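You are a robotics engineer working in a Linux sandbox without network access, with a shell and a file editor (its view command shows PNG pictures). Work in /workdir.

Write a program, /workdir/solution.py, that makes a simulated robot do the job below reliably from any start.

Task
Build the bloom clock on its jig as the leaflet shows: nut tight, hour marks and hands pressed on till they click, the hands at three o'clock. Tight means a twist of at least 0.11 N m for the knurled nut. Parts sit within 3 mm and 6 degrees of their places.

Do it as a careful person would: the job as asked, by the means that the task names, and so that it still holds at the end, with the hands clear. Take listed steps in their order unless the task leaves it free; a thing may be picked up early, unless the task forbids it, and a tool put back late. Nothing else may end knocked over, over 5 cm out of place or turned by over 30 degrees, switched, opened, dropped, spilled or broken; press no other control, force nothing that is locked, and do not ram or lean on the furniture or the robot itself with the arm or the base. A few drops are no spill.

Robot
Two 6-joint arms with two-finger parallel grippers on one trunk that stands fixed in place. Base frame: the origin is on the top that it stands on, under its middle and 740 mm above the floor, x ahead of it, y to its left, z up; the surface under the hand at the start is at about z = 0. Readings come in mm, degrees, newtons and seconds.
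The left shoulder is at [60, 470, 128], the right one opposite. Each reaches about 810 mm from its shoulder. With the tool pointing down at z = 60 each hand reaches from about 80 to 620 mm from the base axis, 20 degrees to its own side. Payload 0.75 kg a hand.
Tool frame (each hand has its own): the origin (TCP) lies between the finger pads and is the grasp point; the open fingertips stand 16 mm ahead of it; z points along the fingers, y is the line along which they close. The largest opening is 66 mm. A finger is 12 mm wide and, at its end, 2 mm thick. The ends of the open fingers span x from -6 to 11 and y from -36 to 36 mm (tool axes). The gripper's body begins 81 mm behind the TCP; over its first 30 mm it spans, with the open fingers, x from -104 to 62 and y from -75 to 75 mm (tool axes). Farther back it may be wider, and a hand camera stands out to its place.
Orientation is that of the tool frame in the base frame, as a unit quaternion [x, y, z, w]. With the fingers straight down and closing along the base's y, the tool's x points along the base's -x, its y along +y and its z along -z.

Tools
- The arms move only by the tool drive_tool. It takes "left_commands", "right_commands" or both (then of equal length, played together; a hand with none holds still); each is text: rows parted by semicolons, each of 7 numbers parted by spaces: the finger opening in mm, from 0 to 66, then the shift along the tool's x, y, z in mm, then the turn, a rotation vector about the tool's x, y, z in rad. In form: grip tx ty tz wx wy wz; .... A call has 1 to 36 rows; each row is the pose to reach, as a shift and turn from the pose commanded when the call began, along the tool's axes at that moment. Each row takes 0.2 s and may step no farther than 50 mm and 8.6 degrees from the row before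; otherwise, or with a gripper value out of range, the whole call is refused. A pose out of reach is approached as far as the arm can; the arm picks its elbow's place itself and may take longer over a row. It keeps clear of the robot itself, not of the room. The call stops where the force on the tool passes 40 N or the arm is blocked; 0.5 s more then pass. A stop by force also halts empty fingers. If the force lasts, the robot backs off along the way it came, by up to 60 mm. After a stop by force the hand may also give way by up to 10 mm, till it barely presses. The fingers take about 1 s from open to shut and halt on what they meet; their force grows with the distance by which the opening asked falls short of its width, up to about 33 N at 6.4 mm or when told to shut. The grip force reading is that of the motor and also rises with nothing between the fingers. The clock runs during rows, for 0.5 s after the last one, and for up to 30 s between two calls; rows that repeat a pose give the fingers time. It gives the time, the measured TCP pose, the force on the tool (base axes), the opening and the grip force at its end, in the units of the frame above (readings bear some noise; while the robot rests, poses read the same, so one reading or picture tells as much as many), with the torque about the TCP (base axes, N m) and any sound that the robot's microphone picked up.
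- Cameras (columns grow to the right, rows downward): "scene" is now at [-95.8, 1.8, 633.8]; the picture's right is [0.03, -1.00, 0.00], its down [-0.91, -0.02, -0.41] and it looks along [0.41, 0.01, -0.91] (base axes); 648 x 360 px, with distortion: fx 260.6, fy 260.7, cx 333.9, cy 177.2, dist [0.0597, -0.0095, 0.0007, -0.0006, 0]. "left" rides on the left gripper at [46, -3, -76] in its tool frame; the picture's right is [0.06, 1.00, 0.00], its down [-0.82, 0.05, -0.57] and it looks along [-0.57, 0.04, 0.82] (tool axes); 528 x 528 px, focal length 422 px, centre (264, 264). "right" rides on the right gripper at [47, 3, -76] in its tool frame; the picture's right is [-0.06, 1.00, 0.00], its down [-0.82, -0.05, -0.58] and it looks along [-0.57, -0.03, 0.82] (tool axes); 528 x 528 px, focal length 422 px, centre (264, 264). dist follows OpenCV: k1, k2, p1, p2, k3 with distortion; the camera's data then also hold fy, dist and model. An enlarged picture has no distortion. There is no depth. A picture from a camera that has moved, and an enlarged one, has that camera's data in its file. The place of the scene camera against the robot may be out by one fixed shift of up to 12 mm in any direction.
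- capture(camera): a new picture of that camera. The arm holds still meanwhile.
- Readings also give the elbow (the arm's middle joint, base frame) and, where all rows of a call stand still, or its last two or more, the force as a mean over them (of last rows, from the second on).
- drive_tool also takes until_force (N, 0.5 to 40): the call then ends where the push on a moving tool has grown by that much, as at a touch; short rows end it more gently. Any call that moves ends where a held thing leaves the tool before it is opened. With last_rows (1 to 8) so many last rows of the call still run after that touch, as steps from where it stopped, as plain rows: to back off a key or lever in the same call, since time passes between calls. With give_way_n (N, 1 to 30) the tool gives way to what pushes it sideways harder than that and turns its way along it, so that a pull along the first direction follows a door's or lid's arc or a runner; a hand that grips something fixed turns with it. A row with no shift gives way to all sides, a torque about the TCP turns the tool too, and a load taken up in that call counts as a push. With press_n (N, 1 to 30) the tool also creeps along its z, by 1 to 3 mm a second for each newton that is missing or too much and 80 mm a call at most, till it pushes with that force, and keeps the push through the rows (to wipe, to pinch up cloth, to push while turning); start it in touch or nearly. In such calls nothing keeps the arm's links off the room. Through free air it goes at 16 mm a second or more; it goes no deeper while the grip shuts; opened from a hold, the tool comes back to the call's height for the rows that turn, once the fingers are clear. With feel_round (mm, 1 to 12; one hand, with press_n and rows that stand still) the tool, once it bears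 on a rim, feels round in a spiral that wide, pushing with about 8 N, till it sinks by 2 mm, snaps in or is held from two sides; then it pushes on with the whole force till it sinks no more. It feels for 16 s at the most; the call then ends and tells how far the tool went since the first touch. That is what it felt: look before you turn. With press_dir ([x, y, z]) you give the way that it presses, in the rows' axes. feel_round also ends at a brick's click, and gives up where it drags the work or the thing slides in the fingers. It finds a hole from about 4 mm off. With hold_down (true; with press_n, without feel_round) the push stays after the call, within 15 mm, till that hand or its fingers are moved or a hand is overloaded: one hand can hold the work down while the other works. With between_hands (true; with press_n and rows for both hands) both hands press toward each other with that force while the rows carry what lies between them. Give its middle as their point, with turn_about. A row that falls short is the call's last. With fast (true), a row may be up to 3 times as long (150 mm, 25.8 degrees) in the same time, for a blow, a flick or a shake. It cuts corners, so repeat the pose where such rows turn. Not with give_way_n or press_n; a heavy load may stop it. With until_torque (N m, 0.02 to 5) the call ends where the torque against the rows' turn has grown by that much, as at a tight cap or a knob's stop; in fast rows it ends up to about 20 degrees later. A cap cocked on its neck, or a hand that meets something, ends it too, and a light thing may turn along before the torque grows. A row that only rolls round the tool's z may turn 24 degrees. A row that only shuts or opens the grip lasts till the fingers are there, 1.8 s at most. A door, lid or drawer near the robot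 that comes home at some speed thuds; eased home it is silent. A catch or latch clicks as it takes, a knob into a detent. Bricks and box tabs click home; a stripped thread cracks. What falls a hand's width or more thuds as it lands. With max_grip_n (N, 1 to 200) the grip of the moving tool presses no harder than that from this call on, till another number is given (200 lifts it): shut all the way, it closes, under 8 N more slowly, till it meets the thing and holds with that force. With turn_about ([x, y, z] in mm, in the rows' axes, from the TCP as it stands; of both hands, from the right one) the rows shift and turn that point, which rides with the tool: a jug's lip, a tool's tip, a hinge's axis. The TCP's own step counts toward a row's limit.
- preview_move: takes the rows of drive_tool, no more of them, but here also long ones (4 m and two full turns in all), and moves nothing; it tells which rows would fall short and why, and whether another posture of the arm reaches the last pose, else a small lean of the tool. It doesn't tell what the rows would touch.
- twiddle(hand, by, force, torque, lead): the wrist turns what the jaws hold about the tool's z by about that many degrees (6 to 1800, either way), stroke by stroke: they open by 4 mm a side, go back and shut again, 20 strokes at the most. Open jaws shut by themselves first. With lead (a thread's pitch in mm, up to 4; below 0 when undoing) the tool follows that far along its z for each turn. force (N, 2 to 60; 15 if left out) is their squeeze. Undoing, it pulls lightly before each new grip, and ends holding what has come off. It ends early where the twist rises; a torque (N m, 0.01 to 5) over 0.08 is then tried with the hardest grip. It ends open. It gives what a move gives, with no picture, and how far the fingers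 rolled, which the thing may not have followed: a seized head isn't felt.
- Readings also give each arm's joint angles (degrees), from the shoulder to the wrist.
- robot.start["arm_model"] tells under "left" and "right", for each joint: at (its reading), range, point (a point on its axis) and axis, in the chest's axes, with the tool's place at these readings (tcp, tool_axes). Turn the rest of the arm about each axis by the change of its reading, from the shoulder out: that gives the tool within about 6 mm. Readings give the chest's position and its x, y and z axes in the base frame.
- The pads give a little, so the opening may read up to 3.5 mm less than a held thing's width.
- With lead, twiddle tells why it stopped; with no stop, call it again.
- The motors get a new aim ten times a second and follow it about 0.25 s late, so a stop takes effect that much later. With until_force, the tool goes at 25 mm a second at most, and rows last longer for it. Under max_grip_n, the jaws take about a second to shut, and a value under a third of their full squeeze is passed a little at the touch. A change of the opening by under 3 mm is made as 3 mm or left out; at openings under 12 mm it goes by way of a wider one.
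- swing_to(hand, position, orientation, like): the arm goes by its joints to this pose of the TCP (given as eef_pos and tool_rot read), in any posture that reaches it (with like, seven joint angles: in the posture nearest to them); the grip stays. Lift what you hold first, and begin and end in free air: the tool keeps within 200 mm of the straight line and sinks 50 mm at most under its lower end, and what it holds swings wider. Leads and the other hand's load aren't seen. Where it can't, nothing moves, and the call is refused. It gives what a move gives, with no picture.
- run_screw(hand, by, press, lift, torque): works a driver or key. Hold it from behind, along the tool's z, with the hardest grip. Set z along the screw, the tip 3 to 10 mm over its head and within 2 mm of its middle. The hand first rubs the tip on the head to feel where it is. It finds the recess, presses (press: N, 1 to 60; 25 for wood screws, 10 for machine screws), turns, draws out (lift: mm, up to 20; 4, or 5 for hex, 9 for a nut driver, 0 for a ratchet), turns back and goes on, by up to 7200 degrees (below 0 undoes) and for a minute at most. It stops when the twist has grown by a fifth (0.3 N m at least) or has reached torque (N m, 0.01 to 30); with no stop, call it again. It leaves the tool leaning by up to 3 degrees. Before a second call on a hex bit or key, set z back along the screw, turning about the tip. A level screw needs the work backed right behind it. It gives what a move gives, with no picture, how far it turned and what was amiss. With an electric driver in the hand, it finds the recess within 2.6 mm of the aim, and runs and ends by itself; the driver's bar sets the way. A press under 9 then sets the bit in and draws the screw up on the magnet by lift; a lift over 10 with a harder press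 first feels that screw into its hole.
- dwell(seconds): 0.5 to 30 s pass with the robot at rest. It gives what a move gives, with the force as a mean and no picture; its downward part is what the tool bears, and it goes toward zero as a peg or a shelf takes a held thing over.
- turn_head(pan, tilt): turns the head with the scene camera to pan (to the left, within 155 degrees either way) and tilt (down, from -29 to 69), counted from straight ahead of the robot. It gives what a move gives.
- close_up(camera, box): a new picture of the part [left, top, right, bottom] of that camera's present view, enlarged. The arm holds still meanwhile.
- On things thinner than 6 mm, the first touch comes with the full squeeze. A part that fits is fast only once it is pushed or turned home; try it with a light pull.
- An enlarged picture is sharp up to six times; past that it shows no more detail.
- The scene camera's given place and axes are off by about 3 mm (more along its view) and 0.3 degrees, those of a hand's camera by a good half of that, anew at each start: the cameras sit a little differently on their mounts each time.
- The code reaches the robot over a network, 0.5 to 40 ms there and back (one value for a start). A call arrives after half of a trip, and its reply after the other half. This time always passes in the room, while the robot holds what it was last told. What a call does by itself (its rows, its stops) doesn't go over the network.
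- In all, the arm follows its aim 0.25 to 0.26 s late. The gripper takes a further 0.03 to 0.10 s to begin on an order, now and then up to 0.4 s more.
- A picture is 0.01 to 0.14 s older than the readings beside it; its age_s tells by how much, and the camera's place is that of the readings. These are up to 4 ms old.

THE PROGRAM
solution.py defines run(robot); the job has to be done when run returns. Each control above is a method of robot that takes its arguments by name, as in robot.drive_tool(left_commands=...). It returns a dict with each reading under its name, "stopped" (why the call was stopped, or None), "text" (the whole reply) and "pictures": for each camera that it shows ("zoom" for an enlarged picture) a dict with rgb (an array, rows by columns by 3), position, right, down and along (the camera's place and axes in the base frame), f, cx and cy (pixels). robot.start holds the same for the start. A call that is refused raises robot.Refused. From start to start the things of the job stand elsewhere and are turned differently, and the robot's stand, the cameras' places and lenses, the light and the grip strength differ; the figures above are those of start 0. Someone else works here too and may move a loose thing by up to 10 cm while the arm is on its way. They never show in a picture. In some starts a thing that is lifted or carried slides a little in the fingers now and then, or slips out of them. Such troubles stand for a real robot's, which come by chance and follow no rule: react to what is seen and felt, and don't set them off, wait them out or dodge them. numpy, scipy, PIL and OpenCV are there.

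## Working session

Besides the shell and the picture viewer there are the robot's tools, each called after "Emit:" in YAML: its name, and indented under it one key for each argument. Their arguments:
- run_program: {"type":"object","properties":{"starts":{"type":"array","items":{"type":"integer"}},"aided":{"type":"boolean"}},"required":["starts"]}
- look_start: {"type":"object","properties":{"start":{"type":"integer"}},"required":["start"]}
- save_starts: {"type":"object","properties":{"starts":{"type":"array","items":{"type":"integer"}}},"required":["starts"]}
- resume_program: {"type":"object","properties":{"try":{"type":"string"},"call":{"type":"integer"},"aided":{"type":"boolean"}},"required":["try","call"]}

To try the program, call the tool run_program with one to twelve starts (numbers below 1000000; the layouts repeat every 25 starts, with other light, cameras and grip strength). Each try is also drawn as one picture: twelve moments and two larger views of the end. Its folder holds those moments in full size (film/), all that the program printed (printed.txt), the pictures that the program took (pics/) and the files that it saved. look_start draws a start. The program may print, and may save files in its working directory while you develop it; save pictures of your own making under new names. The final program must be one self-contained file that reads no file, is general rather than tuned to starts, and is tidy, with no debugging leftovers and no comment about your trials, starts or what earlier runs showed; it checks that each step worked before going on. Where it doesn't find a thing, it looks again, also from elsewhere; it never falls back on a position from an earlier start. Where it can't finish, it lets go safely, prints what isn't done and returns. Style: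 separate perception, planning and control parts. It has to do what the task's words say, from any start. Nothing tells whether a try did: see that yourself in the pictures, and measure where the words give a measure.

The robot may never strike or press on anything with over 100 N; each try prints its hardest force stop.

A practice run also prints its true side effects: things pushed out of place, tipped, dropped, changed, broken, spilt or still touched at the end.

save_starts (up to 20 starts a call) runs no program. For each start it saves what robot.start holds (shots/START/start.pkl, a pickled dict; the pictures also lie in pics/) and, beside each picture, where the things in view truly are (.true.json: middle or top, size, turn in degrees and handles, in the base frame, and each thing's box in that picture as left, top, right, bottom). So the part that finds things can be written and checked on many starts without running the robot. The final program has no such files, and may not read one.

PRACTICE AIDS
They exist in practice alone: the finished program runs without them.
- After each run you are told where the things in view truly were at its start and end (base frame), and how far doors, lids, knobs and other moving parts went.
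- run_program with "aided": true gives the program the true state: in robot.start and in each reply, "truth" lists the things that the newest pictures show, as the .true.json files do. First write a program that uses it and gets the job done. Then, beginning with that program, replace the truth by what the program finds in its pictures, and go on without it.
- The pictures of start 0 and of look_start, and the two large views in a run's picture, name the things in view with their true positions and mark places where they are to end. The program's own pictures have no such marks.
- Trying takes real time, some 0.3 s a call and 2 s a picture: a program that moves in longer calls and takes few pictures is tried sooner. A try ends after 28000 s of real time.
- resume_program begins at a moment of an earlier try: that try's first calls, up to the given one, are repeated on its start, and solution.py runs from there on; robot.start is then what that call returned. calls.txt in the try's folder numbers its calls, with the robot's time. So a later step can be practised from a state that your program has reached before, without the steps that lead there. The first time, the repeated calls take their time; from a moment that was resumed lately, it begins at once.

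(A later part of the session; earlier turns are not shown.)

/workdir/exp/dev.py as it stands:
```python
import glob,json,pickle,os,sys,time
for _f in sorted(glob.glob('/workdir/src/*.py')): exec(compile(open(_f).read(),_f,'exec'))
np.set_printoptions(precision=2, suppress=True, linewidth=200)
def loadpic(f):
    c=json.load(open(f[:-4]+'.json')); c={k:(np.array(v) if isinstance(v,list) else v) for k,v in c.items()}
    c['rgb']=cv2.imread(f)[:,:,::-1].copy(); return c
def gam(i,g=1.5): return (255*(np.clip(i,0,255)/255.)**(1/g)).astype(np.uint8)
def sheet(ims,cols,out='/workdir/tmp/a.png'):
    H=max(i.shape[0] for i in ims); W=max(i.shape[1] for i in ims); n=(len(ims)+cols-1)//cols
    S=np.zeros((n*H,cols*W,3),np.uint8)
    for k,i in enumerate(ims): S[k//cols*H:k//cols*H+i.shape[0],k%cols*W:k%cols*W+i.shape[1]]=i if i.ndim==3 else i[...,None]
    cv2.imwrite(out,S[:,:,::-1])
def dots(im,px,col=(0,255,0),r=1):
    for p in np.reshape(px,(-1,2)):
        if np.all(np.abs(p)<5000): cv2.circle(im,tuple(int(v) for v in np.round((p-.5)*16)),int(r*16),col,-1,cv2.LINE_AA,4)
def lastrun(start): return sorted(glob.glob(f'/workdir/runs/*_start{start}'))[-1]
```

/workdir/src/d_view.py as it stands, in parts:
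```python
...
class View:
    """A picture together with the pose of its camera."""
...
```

Emit:
run_program:
  starts: [0]

```text
start 0: the program ran to its end; ended at 132 s after 139 calls; force stops 0; side effects: none; picture: runs/010_start0/film.png
truly, at the start (base frame, mm): clock movement middle [197.0, -165.0, 25.0], turned 7.0 degrees; rubber washer middle [353.0, -357.0, 23.0], turned -90.0 degrees; painted clock face middle [250.0, 177.0, 48.0], turned -124.0 degrees; knurled nut middle [252.0, -284.0, 5.0], turned -14.0 degrees; large hour mark middle [427.0, -141.0, 7.0], turned -92.0 degrees; small hour mark middle [233.0, -239.0, 7.0], turned -153.0 degrees; large hour mark middle [454.0, -228.0, 7.0], turned -1.0 degrees; small hour mark middle [317.0, -283.0, 14.0], turned -90.0 degrees; small hour mark middle [269.0, -338.0, 7.0], turned -66.0 degrees; large hour mark middle [494.0, -352.0, 7.0], turned 22.0 degrees; small hour mark middle [272.0, -184.0, 7.0], turned 124.0 degrees; small hour mark middle [353.0, -247.0, 14.0], turned -90.0 degrees; large hour mark middle [389.0, -319.0, 14.0], turned -90.0 degrees; small hour mark middle [353.0, -283.0, 14.0], turned -90.0 degrees; small hour mark middle [466.0, -282.0, 7.0], turned -144.0 degrees; hour hand middle [148.0, -296.0, 4.0], turned 35.0 degrees
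truly, at the end (base frame, mm): clock movement middle [197.0, -165.0, 25.0], turned 7.0 degrees; painted clock face middle [250.0, 177.0, 48.0], turned -124.0 degrees; large hour mark middle [427.0, -141.0, 7.0], turned -92.0 degrees; small hour mark middle [233.0, -239.0, 7.0], turned -153.0 degrees; large hour mark middle [454.0, -228.0, 7.0], turned -1.0 degrees; large hour mark middle [494.0, -352.0, 7.0], turned 22.0 degrees; small hour mark middle [272.0, -184.0, 7.0], turned 124.0 degrees; hour hand middle [148.0, -296.0, 4.0], turned 35.0 degrees; minute hand middle [218.0, -434.0, 4.0], turned -146.0 degrees; pin holder middle [353.0, -283.0, 13.0], turned -90.0 degrees; oak frame strip middle [312.0, 463.0, 11.0], turned -179.0 degrees; oak frame strip middle [308.0, 515.0, 11.0], turned 0.0 degrees; oak frame strip middle [308.0, 411.0, 11.0], turned -1.0 degrees; oak frame strip middle [312.0, 359.0, 11.0], turned 180.0 degrees; leaflet middle [597.0, 690.0, 133.0], turned -90.0 degrees; black mounting board middle [318.0, 690.0, 18.0], turned -90.0 degrees
left 0 [203. 249. 244.] [-57. -15. 103.   0.  96.   0.] [-2.23 -8.41  4.09] [ 2.58  0.26  0.34 -2.03  0.49 -2.78] 0.03
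left 1 [233. 196. 190.] [-77. -10. 114.  33.  76.  67.] [4.36 3.43 0.24] [ 0.95  0.71 -0.21 -2.24  0.55 -4.53] 0.09
left 2 [108. 219. 202.] [-96. -13. 113.  22.  92. -54.] [-9.15 -8.68 -1.53] [ 0.96 -0.61  1.06 -2.29  0.79 -4.5 ] 0.12
left 3 [195. 269. 343.] [-27. -28. 102. -37. 100. -68.] [-6.74  0.14 -0.94] [ 0.93 -0.61  1.11 -2.36  0.75 -4.54] 0.1
left 4 [270. 323. 202.] [-17. -11. 112. -24.  95.  48.] [-6.89 -0.48 -0.14] [ 0.97 -0.64  1.14 -2.35  0.76 -4.51] 0.05
left 5 [246. 184. 182.] [-55.  13.  85.  -4. 106.  -7.] [-6.65 -1.3   0.62] [ 0.95 -0.54  0.91 -2.35  0.84 -4.52] 0.17
skip right 0
right 1 [198.   3. 212.] [59.  7. 98. 52. 53. 29.] [  3.31  -7.96 -22.05] [ 0.29 -2.19  1.93  3.13 -2.06 -1.65] 0.16
right 2 [117.  27. 192.] [85.  8. 93. -6. 47. 63.] [ 0.77 -2.   -4.21] [ 0.5  -1.45  0.72  2.39 -1.87 -0.85] 0.11
right 3 [ 151. -148.  319.] [ 74. -18.  94.  -0.  81.   0.] [ 1.93  2.85 -1.54] [ 0.49 -1.23  0.43  2.36 -1.76 -0.78] 0.2
right 4 [180. -30. 246.] [ 91.  -1. 101. -49.  57. -32.] [3.19 3.36 1.26] [ 0.5  -1.28  0.52  2.34 -1.72 -0.66] 0.12
right 5 [272. -17. 192.] [ 62.   9.  90.   9.  52. -59.] [2.73 3.29 2.71] [ 0.5  -1.09  0.34  2.19 -1.66 -0.62] 0.22
[0.18 0.6  1.14 1.25 1.74 1.09 1.33 1.77 0.73 1.46 1.26 2.09] {'left': array([ 0.98,  1.37,  1.78, -0.09,  0.12,  0.01]), 'right': array([-0.11,  0.22, -2.91, -0.12,  0.17,  0.12]), 'scene': array([ 0.92,  7.46,  7.06,  0.14, -0.04, -0.44])} [245.58 178.46  51.17] -33.778909293887345
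minute 0 30 it found no way there; nothing moved
```

```bash
cd /workdir; cat >> exp/dev.py <<'EOF'
def asview(d):
    v=View.__new__(View); v.__dict__.update(d); v.rgb=v.rgb.astype(np.float32); return v
EOF
python3 - <<'EOF'
exec(open('/workdir/exp/dev.py').read())
log,cal=pickle.load(open('/workdir/runs/010_start0/log.pkl','rb'))
ims=[cv2.resize(gam(l[2]['rgb'],1.3),None,fx=.45,fy=.45,interpolation=cv2.INTER_AREA) for l in log]
print([(k,l[0]) for k,l in enumerate(log)])
sheet(ims[:29],6)
sheet([cv2.resize(gam(l[2]['rgb'],1.6),None,fx=.6,fy=.6,interpolation=cv2.INTER_AREA) for l in log[29:]],4,'/workdir/tmp/b.png')
EOF
```

```text
[(0, 'small'), (1, 'small'), (2, 'small'), (3, 'large'), (4, 'large'), (5, 'large'), (6, 'onboard'), (7, 'onboard'), (8, 'onboard'), (9, 'washer'), (10, 'washer'), (11, 'washer'), (12, 'nut'), (13, 'nut'), (14, 'nut'), (15, 'hour'), (16, 'hour'), (17, 'hour'), (18, 'minute'), (19, 'minute'), (20, 'movement'), (21, 'movement'), (22, 'movement'), (23, 'nest'), (24, 'nest'), (25, 'nest'), (26, 'flipped'), (27, 'flipped'), (28, 'flipped'), (29, 'tip'), (30, 'tip'), (31, 'tip'), (32, 'tip'), (33, 'tip'), (34, 'tip'), (35, 'tip'), (36, 'tip')]
```

View /workdir/tmp/a.png

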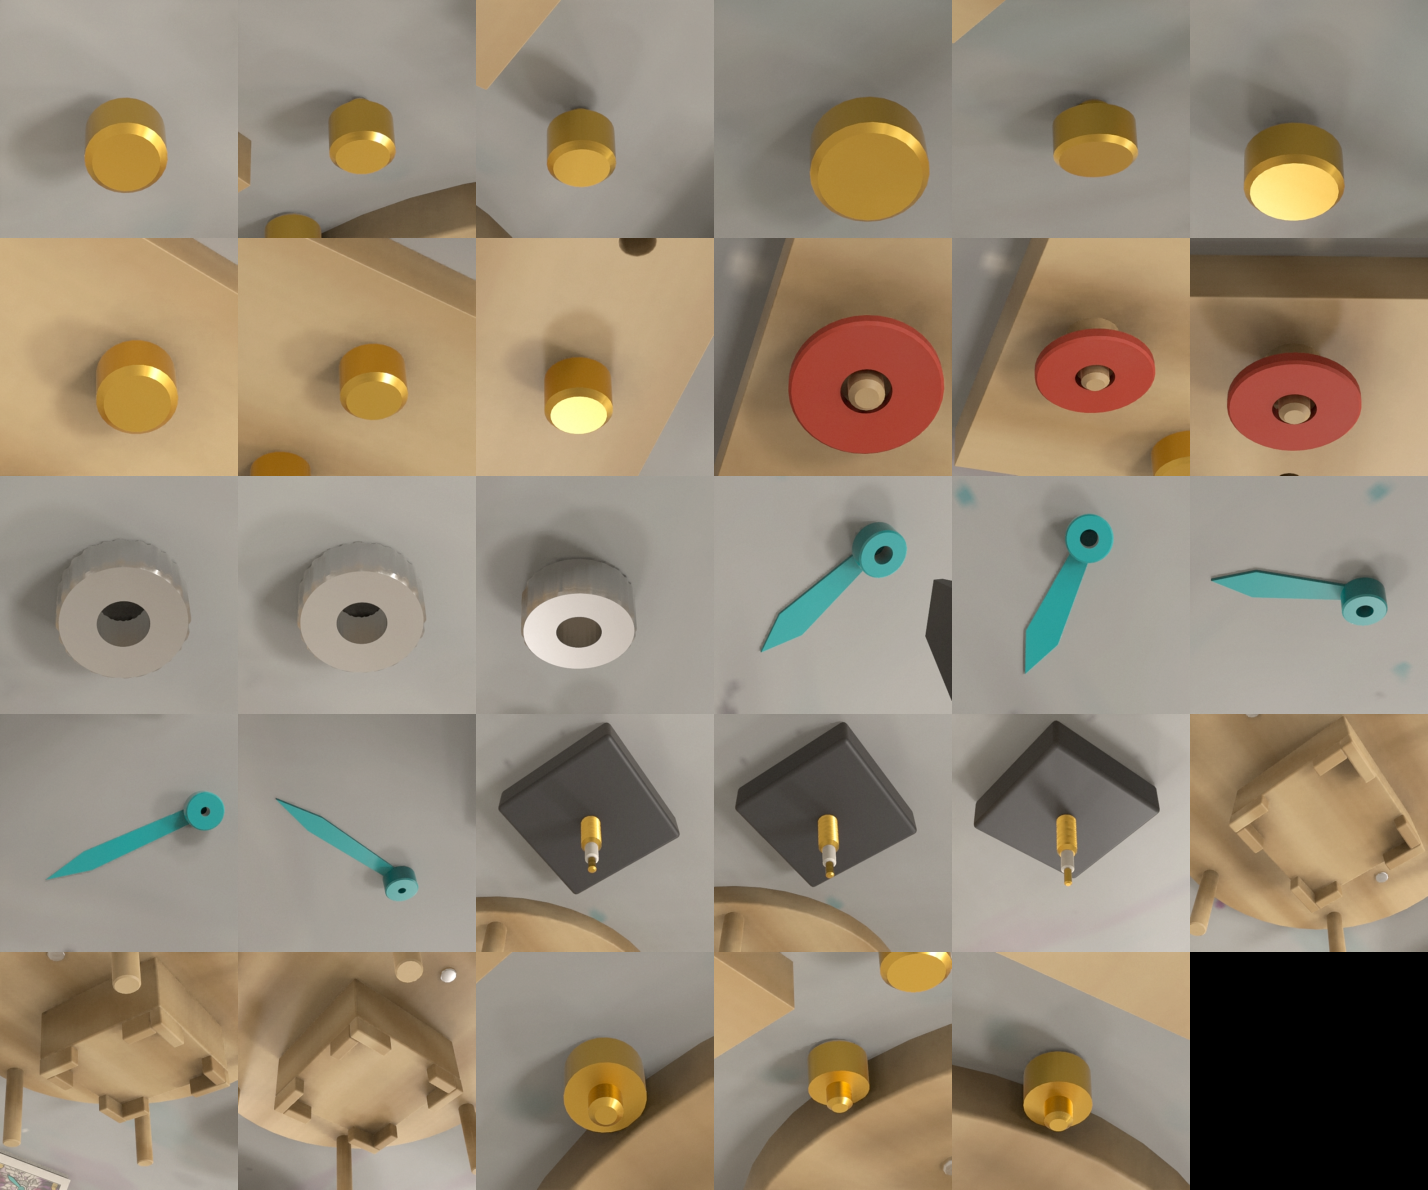

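View /workdir/tmp/b.png

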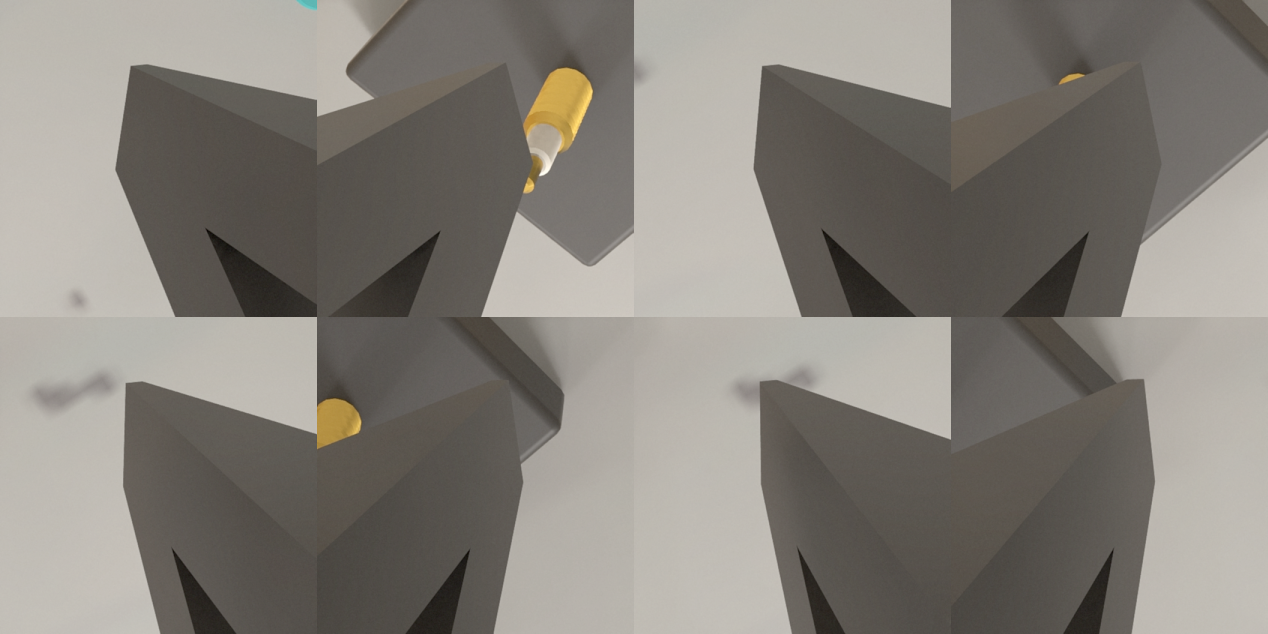

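```bash
cd /workdir && ls -la . src exp tmp runs | head -120 && wc -l src/*.py
```

```text
.:
total 80
drwxr-xr-x 10 agent agent  4096 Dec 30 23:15 .
drwxr-xr-x 22 root  root   4096 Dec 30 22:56 ..
drwxr-xr-x  2 agent agent  4096 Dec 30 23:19 __pycache__
-rwxr-xr-x  1 agent agent   155 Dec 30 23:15 build.sh
drwxr-xr-x  2 agent agent  4096 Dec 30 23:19 exp
drwxr-xr-x  2 agent agent  4096 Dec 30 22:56 pics
drwxr-xr-x 16 agent agent  4096 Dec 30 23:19 runs
-rwxr-xr-x  1 agent agent   729 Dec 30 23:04 sheet.py
drwxr-xr-x 22 agent agent  4096 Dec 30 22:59 shots
-rw-r--r--  1 agent agent 27542 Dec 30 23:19 solution.py
drwxr-xr-x  2 agent agent  4096 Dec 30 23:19 src
drwxr-xr-x  3 agent agent  4096 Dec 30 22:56 start0
drwxr-xr-x  2 agent agent  4096 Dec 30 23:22 tmp

exp:
total 56
drwxr-xr-x  2 agent agent 4096 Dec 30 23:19 .
drwxr-xr-x 10 agent agent 4096 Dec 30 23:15 ..
-rw-r--r--  1 agent agent 2725 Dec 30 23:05 base.py
-rw-r--r--  1 agent agent 2575 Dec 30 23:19 calib.py
-rw-r--r--  1 agent agent 1168 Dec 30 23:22 dev.py
-rw-r--r--  1 agent agent 1238 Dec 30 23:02 e1.py
-rw-r--r--  1 agent agent 1184 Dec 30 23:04 e2.py
-rw-r--r--  1 agent agent 1044 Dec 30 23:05 e3.py
-rw-r--r--  1 agent agent 1535 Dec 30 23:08 e4.py
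-rw-r--r--  1 agent agent 1670 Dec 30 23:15 e5.py
-rw-r--r--  1 agent agent 1338 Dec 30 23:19 e6.py
-rw-r--r--  1 agent agent 2403 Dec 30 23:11 fitcal.py
-rw-r--r--  1 agent agent 2244 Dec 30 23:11 rings.py
-rw-r--r--  1 agent agent 1354 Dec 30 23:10 vis.py

runs:
total 64
drwxr-xr-x 16 agent agent 4096 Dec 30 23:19 .
drwxr-xr-x 10 agent agent 4096 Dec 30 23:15 ..
drwxr-xr-x  4 agent agent 4096 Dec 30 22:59 002_start0
drwxr-xr-x  4 agent agent 4096 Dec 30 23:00 003_start0
drwxr-xr-x  3 agent agent 4096 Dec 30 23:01 004_start1
drwxr-xr-x  4 agent agent 4096 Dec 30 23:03 005_start0
drwxr-xr-x  4 agent agent 4096 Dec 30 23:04 006_start0
drwxr-xr-x  4 agent agent 4096 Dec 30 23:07 007_start0
drwxr-xr-x  4 agent agent 4096 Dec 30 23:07 007_start1
drwxr-xr-x  4 agent agent 4096 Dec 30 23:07 007_start2
drwxr-xr-x  4 agent agent 4096 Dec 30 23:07 007_start3
drwxr-xr-x  4 agent agent 4096 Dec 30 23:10 008_start0
drwxr-xr-x  4 agent agent 4096 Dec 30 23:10 008_start3
drwxr-xr-x  4 agent agent 4096 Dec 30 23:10 008_start8
drwxr-xr-x  4 agent agent 4096 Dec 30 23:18 009_start3
drwxr-xr-x  4 agent agent 4096 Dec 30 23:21 010_start0

src:
total 56
drwxr-xr-x  2 agent agent 4096 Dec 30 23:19 .
drwxr-xr-x 10 agent agent 4096 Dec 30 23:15 ..
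-rw-r--r--  1 agent agent  354 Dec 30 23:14 a_head.py
-rw-r--r--  1 agent agent 1160 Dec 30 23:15 b_dims.py
-rw-r--r--  1 agent agent 5112 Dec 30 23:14 c_geometry.py
-rw-r--r--  1 agent agent 4166 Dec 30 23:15 d_view.py
-rw-r--r--  1 agent agent 4573 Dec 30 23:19 e_face.py
-rw-r--r--  1 agent agent 4123 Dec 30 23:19 j_calibration.py
-rw-r--r--  1 agent agent 2392 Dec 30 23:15 m_arm.py
-rw-r--r--  1 agent agent 1749 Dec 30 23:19 n_cameras.py

tmp:
total 12476
drwxr-xr-x  2 agent agent    4096 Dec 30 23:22 .
drwxr-xr-x 10 agent agent    4096 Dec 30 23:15 ..
-rw-r--r--  1 agent agent 1677945 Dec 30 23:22 a.png
-rw-r--r--  1 agent agent  801785 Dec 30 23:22 b.png
-rw-r--r--  1 agent agent  145417 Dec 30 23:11 cal0.pkl
-rw-r--r--  1 agent agent  147084 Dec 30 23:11 cal3.pkl
-rw-r--r--  1 agent agent  145548 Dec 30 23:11 cal8.pkl
-rw-r--r--  1 agent agent 1795747 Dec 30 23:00 leaf.png
-rw-r--r--  1 agent agent 1135145 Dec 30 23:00 parts.png
-rw-r--r--  1 agent agent 3391042 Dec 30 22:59 scenes0.png
-rw-r--r--  1 agent agent 3513113 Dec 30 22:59 scenes1.png
   10 src/a_head.py
   24 src/b_dims.py
  144 src/c_geometry.py
   93 src/d_view.py
   88 src/e_face.py
   77 src/j_calibration.py
   58 src/m_arm.py
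   37 src/n_cameras.py
  531 total
```

```bash
cd /workdir && cat src/a_head.py src/b_dims.py src/c_geometry.py src/d_view.py
```

```text
"""Builds the bloom clock on its jig.

Lengths are in mm, angles in degrees, forces in N. Poses are 4 x 4 matrices in the base frame.
The parts of this file: dimensions, geometry, perception, calibration, planning, control, the job.
"""
import cv2
import numpy as np
from scipy.optimize import least_squares
from scipy.spatial.transform import Rotation

# ======================================================================================
# Dimensions of the robot and of the kit
# ======================================================================================

SHOULDER = {"left": np.array([60.0, 470.0, 128.0]), "right": np.array([60.0, -470.0, 128.0])}
JOINT_SENSE = {"left": np.array([-1, 1, 1, -1, 1, -1]), "right": np.ones(6)}
UPPER_ARM = np.array([59.55, 0.0, 300.0])
FOREARM = 300.0
WRIST_TO_TCP = 200.0
JOINT_LOW = np.array([-175, -104, 2, -175, -105, -175])
JOINT_HIGH = np.array([175, 70, 178, 175, 126, 175])
WIDE_OPEN = 66.0

FACE_RADIUS = 90.0
FACE_THICKNESS = 6.0
FACE_REST_TOP = 45.0
# The face's frame lies in its painted side, with x toward twelve o'clock.
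HOUR_HOLES = np.array([[74 * np.cos(hour * np.pi / 6), -74 * np.sin(hour * np.pi / 6), 0] for hour in range(12)])
RING_RADII = {"large": (4.4, 6.0), "small": (2.9, 4.5)}
HOUR_SIZE = ["small" if hour % 3 else "large" for hour in range(12)]

# How pink the painting is near the rim, every half hour from twelve on, as on the leaflet.
PINKNESS = np.array([0, 0, 1, 1, 1, 1, 1, 8, 3, 3, 7, 9, 7, 0, 1, 0, 2, 4, 6, 3, 0, 1, 0, 0])


# ======================================================================================
# Geometry and arm kinematics
# ======================================================================================

UP = np.array([0.0, 0.0, 1.0])
TOOL_DOWN = np.diag([-1.0, 1.0, -1.0])


class Trouble(Exception):
    """A step did not work out."""


def rot_x(degrees):
    c, s = np.cos(np.radians(degrees)), np.sin(np.radians(degrees))
    return np.array([[1, 0, 0], [0, c, -s], [0, s, c]])


def rot_y(degrees):
    c, s = np.cos(np.radians(degrees)), np.sin(np.radians(degrees))
    return np.array([[c, 0, s], [0, 1, 0], [-s, 0, c]])


def rot_z(degrees):
    c, s = np.cos(np.radians(degrees)), np.sin(np.radians(degrees))
    return np.array([[c, -s, 0], [s, c, 0], [0, 0, 1]])


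def pose(position=(0, 0, 0), rotation=None):
    matrix = np.eye(4)
    matrix[:3, 3] = position
    if rotation is not None:
        matrix[:3, :3] = rotation
    return matrix


def inverse(frame):
    return pose(-frame[:3, 3] @ frame[:3, :3], frame[:3, :3].T)


def apply(frame, points):
    return np.asarray(points, float) @ frame[:3, :3].T + frame[:3, 3]


def shifted(frame, shift):
    return pose(frame[:3, 3] + shift, frame[:3, :3])


def nudge(vector):
    """The pose given by three shifts and a rotation vector in degrees."""
    return pose(vector[:3], cv2.Rodrigues(np.radians(np.asarray(vector[3:], float)))[0])


def turn_vector(rotation):
    return np.degrees(Rotation.from_matrix(rotation).as_rotvec())


def unit(vector):
    return vector / np.maximum(np.linalg.norm(vector, axis=-1, keepdims=True), 1e-9)


def wrap(degrees, period=360.0):
    return (degrees + period / 2) % period - period / 2


def heading(vector):
    return np.degrees(np.arctan2(vector[1], vector[0]))


def angle_between(a, b):
    return np.degrees(np.arccos(np.clip(unit(np.asarray(a, float)) @ unit(np.asarray(b, float)), -1, 1)))


def swing_onto(a, b):
    """The least rotation that takes direction a to direction b."""
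    return nudge(np.r_[0, 0, 0, unit(np.cross(a, b)) * angle_between(a, b)])[:3, :3]


def flat_distance(a, b):
    return float(np.hypot(a[0] - b[0], a[1] - b[1]))


def circle(radius, height=0.0, count=48):
    angles = np.arange(count) * 2 * np.pi / count
    return np.c_[radius * np.cos(angles), radius * np.sin(angles), np.full(count, height)]


def blend(start, end, share):
    """The pose that lies this share of the straight way from start to end."""
    turn = turn_vector(start[:3, :3].T @ end[:3, :3])
    return shifted(start @ nudge(np.r_[0, 0, 0, turn * share]), (end[:3, 3] - start[:3, 3]) * share)


def arm_chain(side, joints):
    """Elbow, wrist and tool pose for six joint angles."""
    waist = rot_z(joints[0])
    elbow = SHOULDER[side] + waist @ rot_y(joints[1]) @ UPPER_ARM
    forearm = waist @ rot_y(joints[1] + joints[2])
    wrist = elbow + FOREARM * forearm[:, 2]
    tool = forearm @ rot_z(joints[3]) @ rot_y(joints[4]) @ rot_z(joints[5])
    return elbow, wrist, pose(wrist + WRIST_TO_TCP * tool[:, 2], tool)


def tool_pose(side, joints):
    return arm_chain(side, joints)[2]


def joint_solutions(side, tool):
    """Both wrist postures that reach a tool pose; none if it is too far away."""
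    wrist = tool[:3, 3] - WRIST_TO_TCP * tool[:3, 2] - SHOULDER[side]
    upper, span = np.linalg.norm(UPPER_ARM), np.linalg.norm(wrist)
    if not abs(upper - FOREARM) < span < upper + FOREARM:
        return []
    crank = np.degrees(np.arctan2(UPPER_ARM[0], UPPER_ARM[2]))
    at_shoulder = np.degrees(np.arccos((upper ** 2 + span ** 2 - FOREARM ** 2) / (2 * upper * span)))
    at_elbow = np.degrees(np.arccos((upper ** 2 + FOREARM ** 2 - span ** 2) / (2 * upper * FOREARM)))
    arm = [heading(wrist), angle_between(wrist, UP) - at_shoulder - crank, 180 - at_elbow + crank]
    hand = (rot_z(arm[0]) @ rot_y(arm[1] + arm[2])).T @ tool[:3, :3]
    roll, pitch, spin = heading(hand[:, 2]), angle_between(hand[:, 2], UP), heading([-hand[2, 0], hand[2, 1]])
    return [np.array(arm + [roll, pitch, spin]), np.array(arm + [wrap(roll + 180), -pitch, wrap(spin + 180)])]


def nearest_joints(side, tool, like):
    """The joint angles for a tool pose that continue the posture `like`."""
    options = [like + wrap(joints - like) for joints in joint_solutions(side, tool)]
    if not options:
        raise Trouble("a pose is out of reach")
    return min(options, key=lambda joints: np.abs(joints - like).sum())


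def joint_axes(side, joints):
    """A point on each joint's axis, and each axis."""
    elbow, wrist, tool = arm_chain(side, joints)
    across = rot_z(joints[0])[:, 1]
    forearm = rot_z(joints[0]) @ rot_y(joints[1] + joints[2]) @ rot_z(joints[3])
    points = np.array([SHOULDER[side], SHOULDER[side], elbow, wrist, wrist, wrist])
    return points, np.array([UP, across, across, forearm[:, 2], forearm[:, 1], tool[:3, 2]])


def joint_torques(side, joints, point, force):
    """What a force at a point of the hand does to each joint, in N m."""
    points, axes = joint_axes(side, joints)
    return (np.cross(point - points, force) * axes).sum(1) / 1000


# ======================================================================================
# Perception: pictures
# ======================================================================================

def stated_frame(picture):
    """The camera pose that comes with a picture."""
    axes = np.c_[picture["right"], picture["down"], picture["along"]]
    return pose(picture["position"], Rotation.from_matrix(axes).as_matrix())


class View:
    """A picture together with the pose of its camera."""

    def __init__(self, picture, frame):
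        self.rgb = np.asarray(picture["rgb"], np.float32)
        self.size = np.array(self.rgb.shape[1::-1])
        self.focal = np.array([picture["f"], picture.get("fy", picture["f"])], float)
        self.centre = np.array([picture["cx"], picture["cy"]], float)
        self.lens = picture.get("dist")
        self.stated = stated_frame(picture)
        self.frame = frame

    @property
    def eye(self):
        return self.frame[:3, 3]

    def depth(self, points):
        return (np.asarray(points, float) - self.eye) @ self.frame[:3, 2]

    def scale(self, point):
        """Pixels per mm at a point."""
        return self.focal[0] / max(self.depth(point), 1.0)

    def project(self, points):
        local = (np.asarray(points, float) - self.eye) @ self.frame[:3, :3]
        flat = local[..., :2] / np.maximum(local[..., 2:], 1.0)
        if self.lens is not None:
            square = np.minimum((flat ** 2).sum(-1, keepdims=True), 4.0)
            flat = flat * (1 + self.lens[0] * square + self.lens[1] * square ** 2)
        return flat * self.focal + self.centre

    def shows(self, pixels, margin=0.0):
        return np.all((pixels > margin) & (pixels < self.size - margin), axis=-1)

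    def ray(self, pixels):
        flat = (np.asarray(pixels, float) - self.centre) / self.focal
        return unit(np.concatenate([flat, np.ones_like(flat[..., :1])], -1)) @ self.frame[:3, :3].T

    def on_plane(self, pixels, height):
        ray = self.ray(pixels)
        return self.eye + ray * (height - self.eye[2]) / ray[..., 2:]

    def sample(self, image, pixels, border=cv2.BORDER_REPLICATE):
        """Values of an image at a two-dimensional array of pixels."""
        pixels = np.clip(pixels - 0.5, -1e4, 1e4).astype(np.float32)
        return cv2.remap(image, pixels[..., 0], pixels[..., 1], cv2.INTER_LINEAR, borderMode=border)

    def flatten(self, image, frame, half, per_mm):
        """An image as it lies in the xy plane of a frame: rows along x, columns along y."""
        steps = np.arange(-round(half * per_mm), round(half * per_mm) + 1) / per_mm
        x, y = np.meshgrid(steps, steps, indexing="ij")
        shrink = self.scale(frame[:3, 3]) / per_mm
        if shrink > 1.5:
            image = cv2.GaussianBlur(image, (0, 0), 0.4 * shrink)
        return self.sample(image, self.project(apply(frame, np.stack([x, y, 0 * x], -1))), cv2.BORDER_CONSTANT)

    def channel(self, red, green, blue):
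        return self.rgb @ np.array([red, green, blue], np.float32)


def peak(scores):
    """Where an array is highest, counted from its middle to a part of a cell, and how high."""
    row, column = np.unravel_index(np.argmax(scores), scores.shape)
    place = np.array([row, column], float)
    for axis, line, index in ((0, scores[:, column], row), (1, scores[row], column)):
        if 0 < index < len(line) - 1:
            before, at, after = line[index - 1:index + 2]
            place[axis] += 0.5 * (before - after) / min(before - 2 * at + after, -1e-9)
    return place - (np.array(scores.shape) - 1) / 2, float(scores[row, column])


def ring_kernel(inner, outer, surround, per_mm):
    """Responds to a ring that is brighter than the band round it."""
    steps = np.arange(-int((outer + surround + 1) * per_mm), int((outer + surround + 1) * per_mm) + 1) / per_mm
    radius = np.hypot(*np.meshgrid(steps, steps))

    def band(low, high):
        weight = np.clip((radius - low) * per_mm + 0.5, 0, 1) * np.clip((high - radius) * per_mm + 0.5, 0, 1)
        return weight / weight.sum()

    return (band(inner, outer) - band(outer, outer + surround)).astype(np.float32)
```

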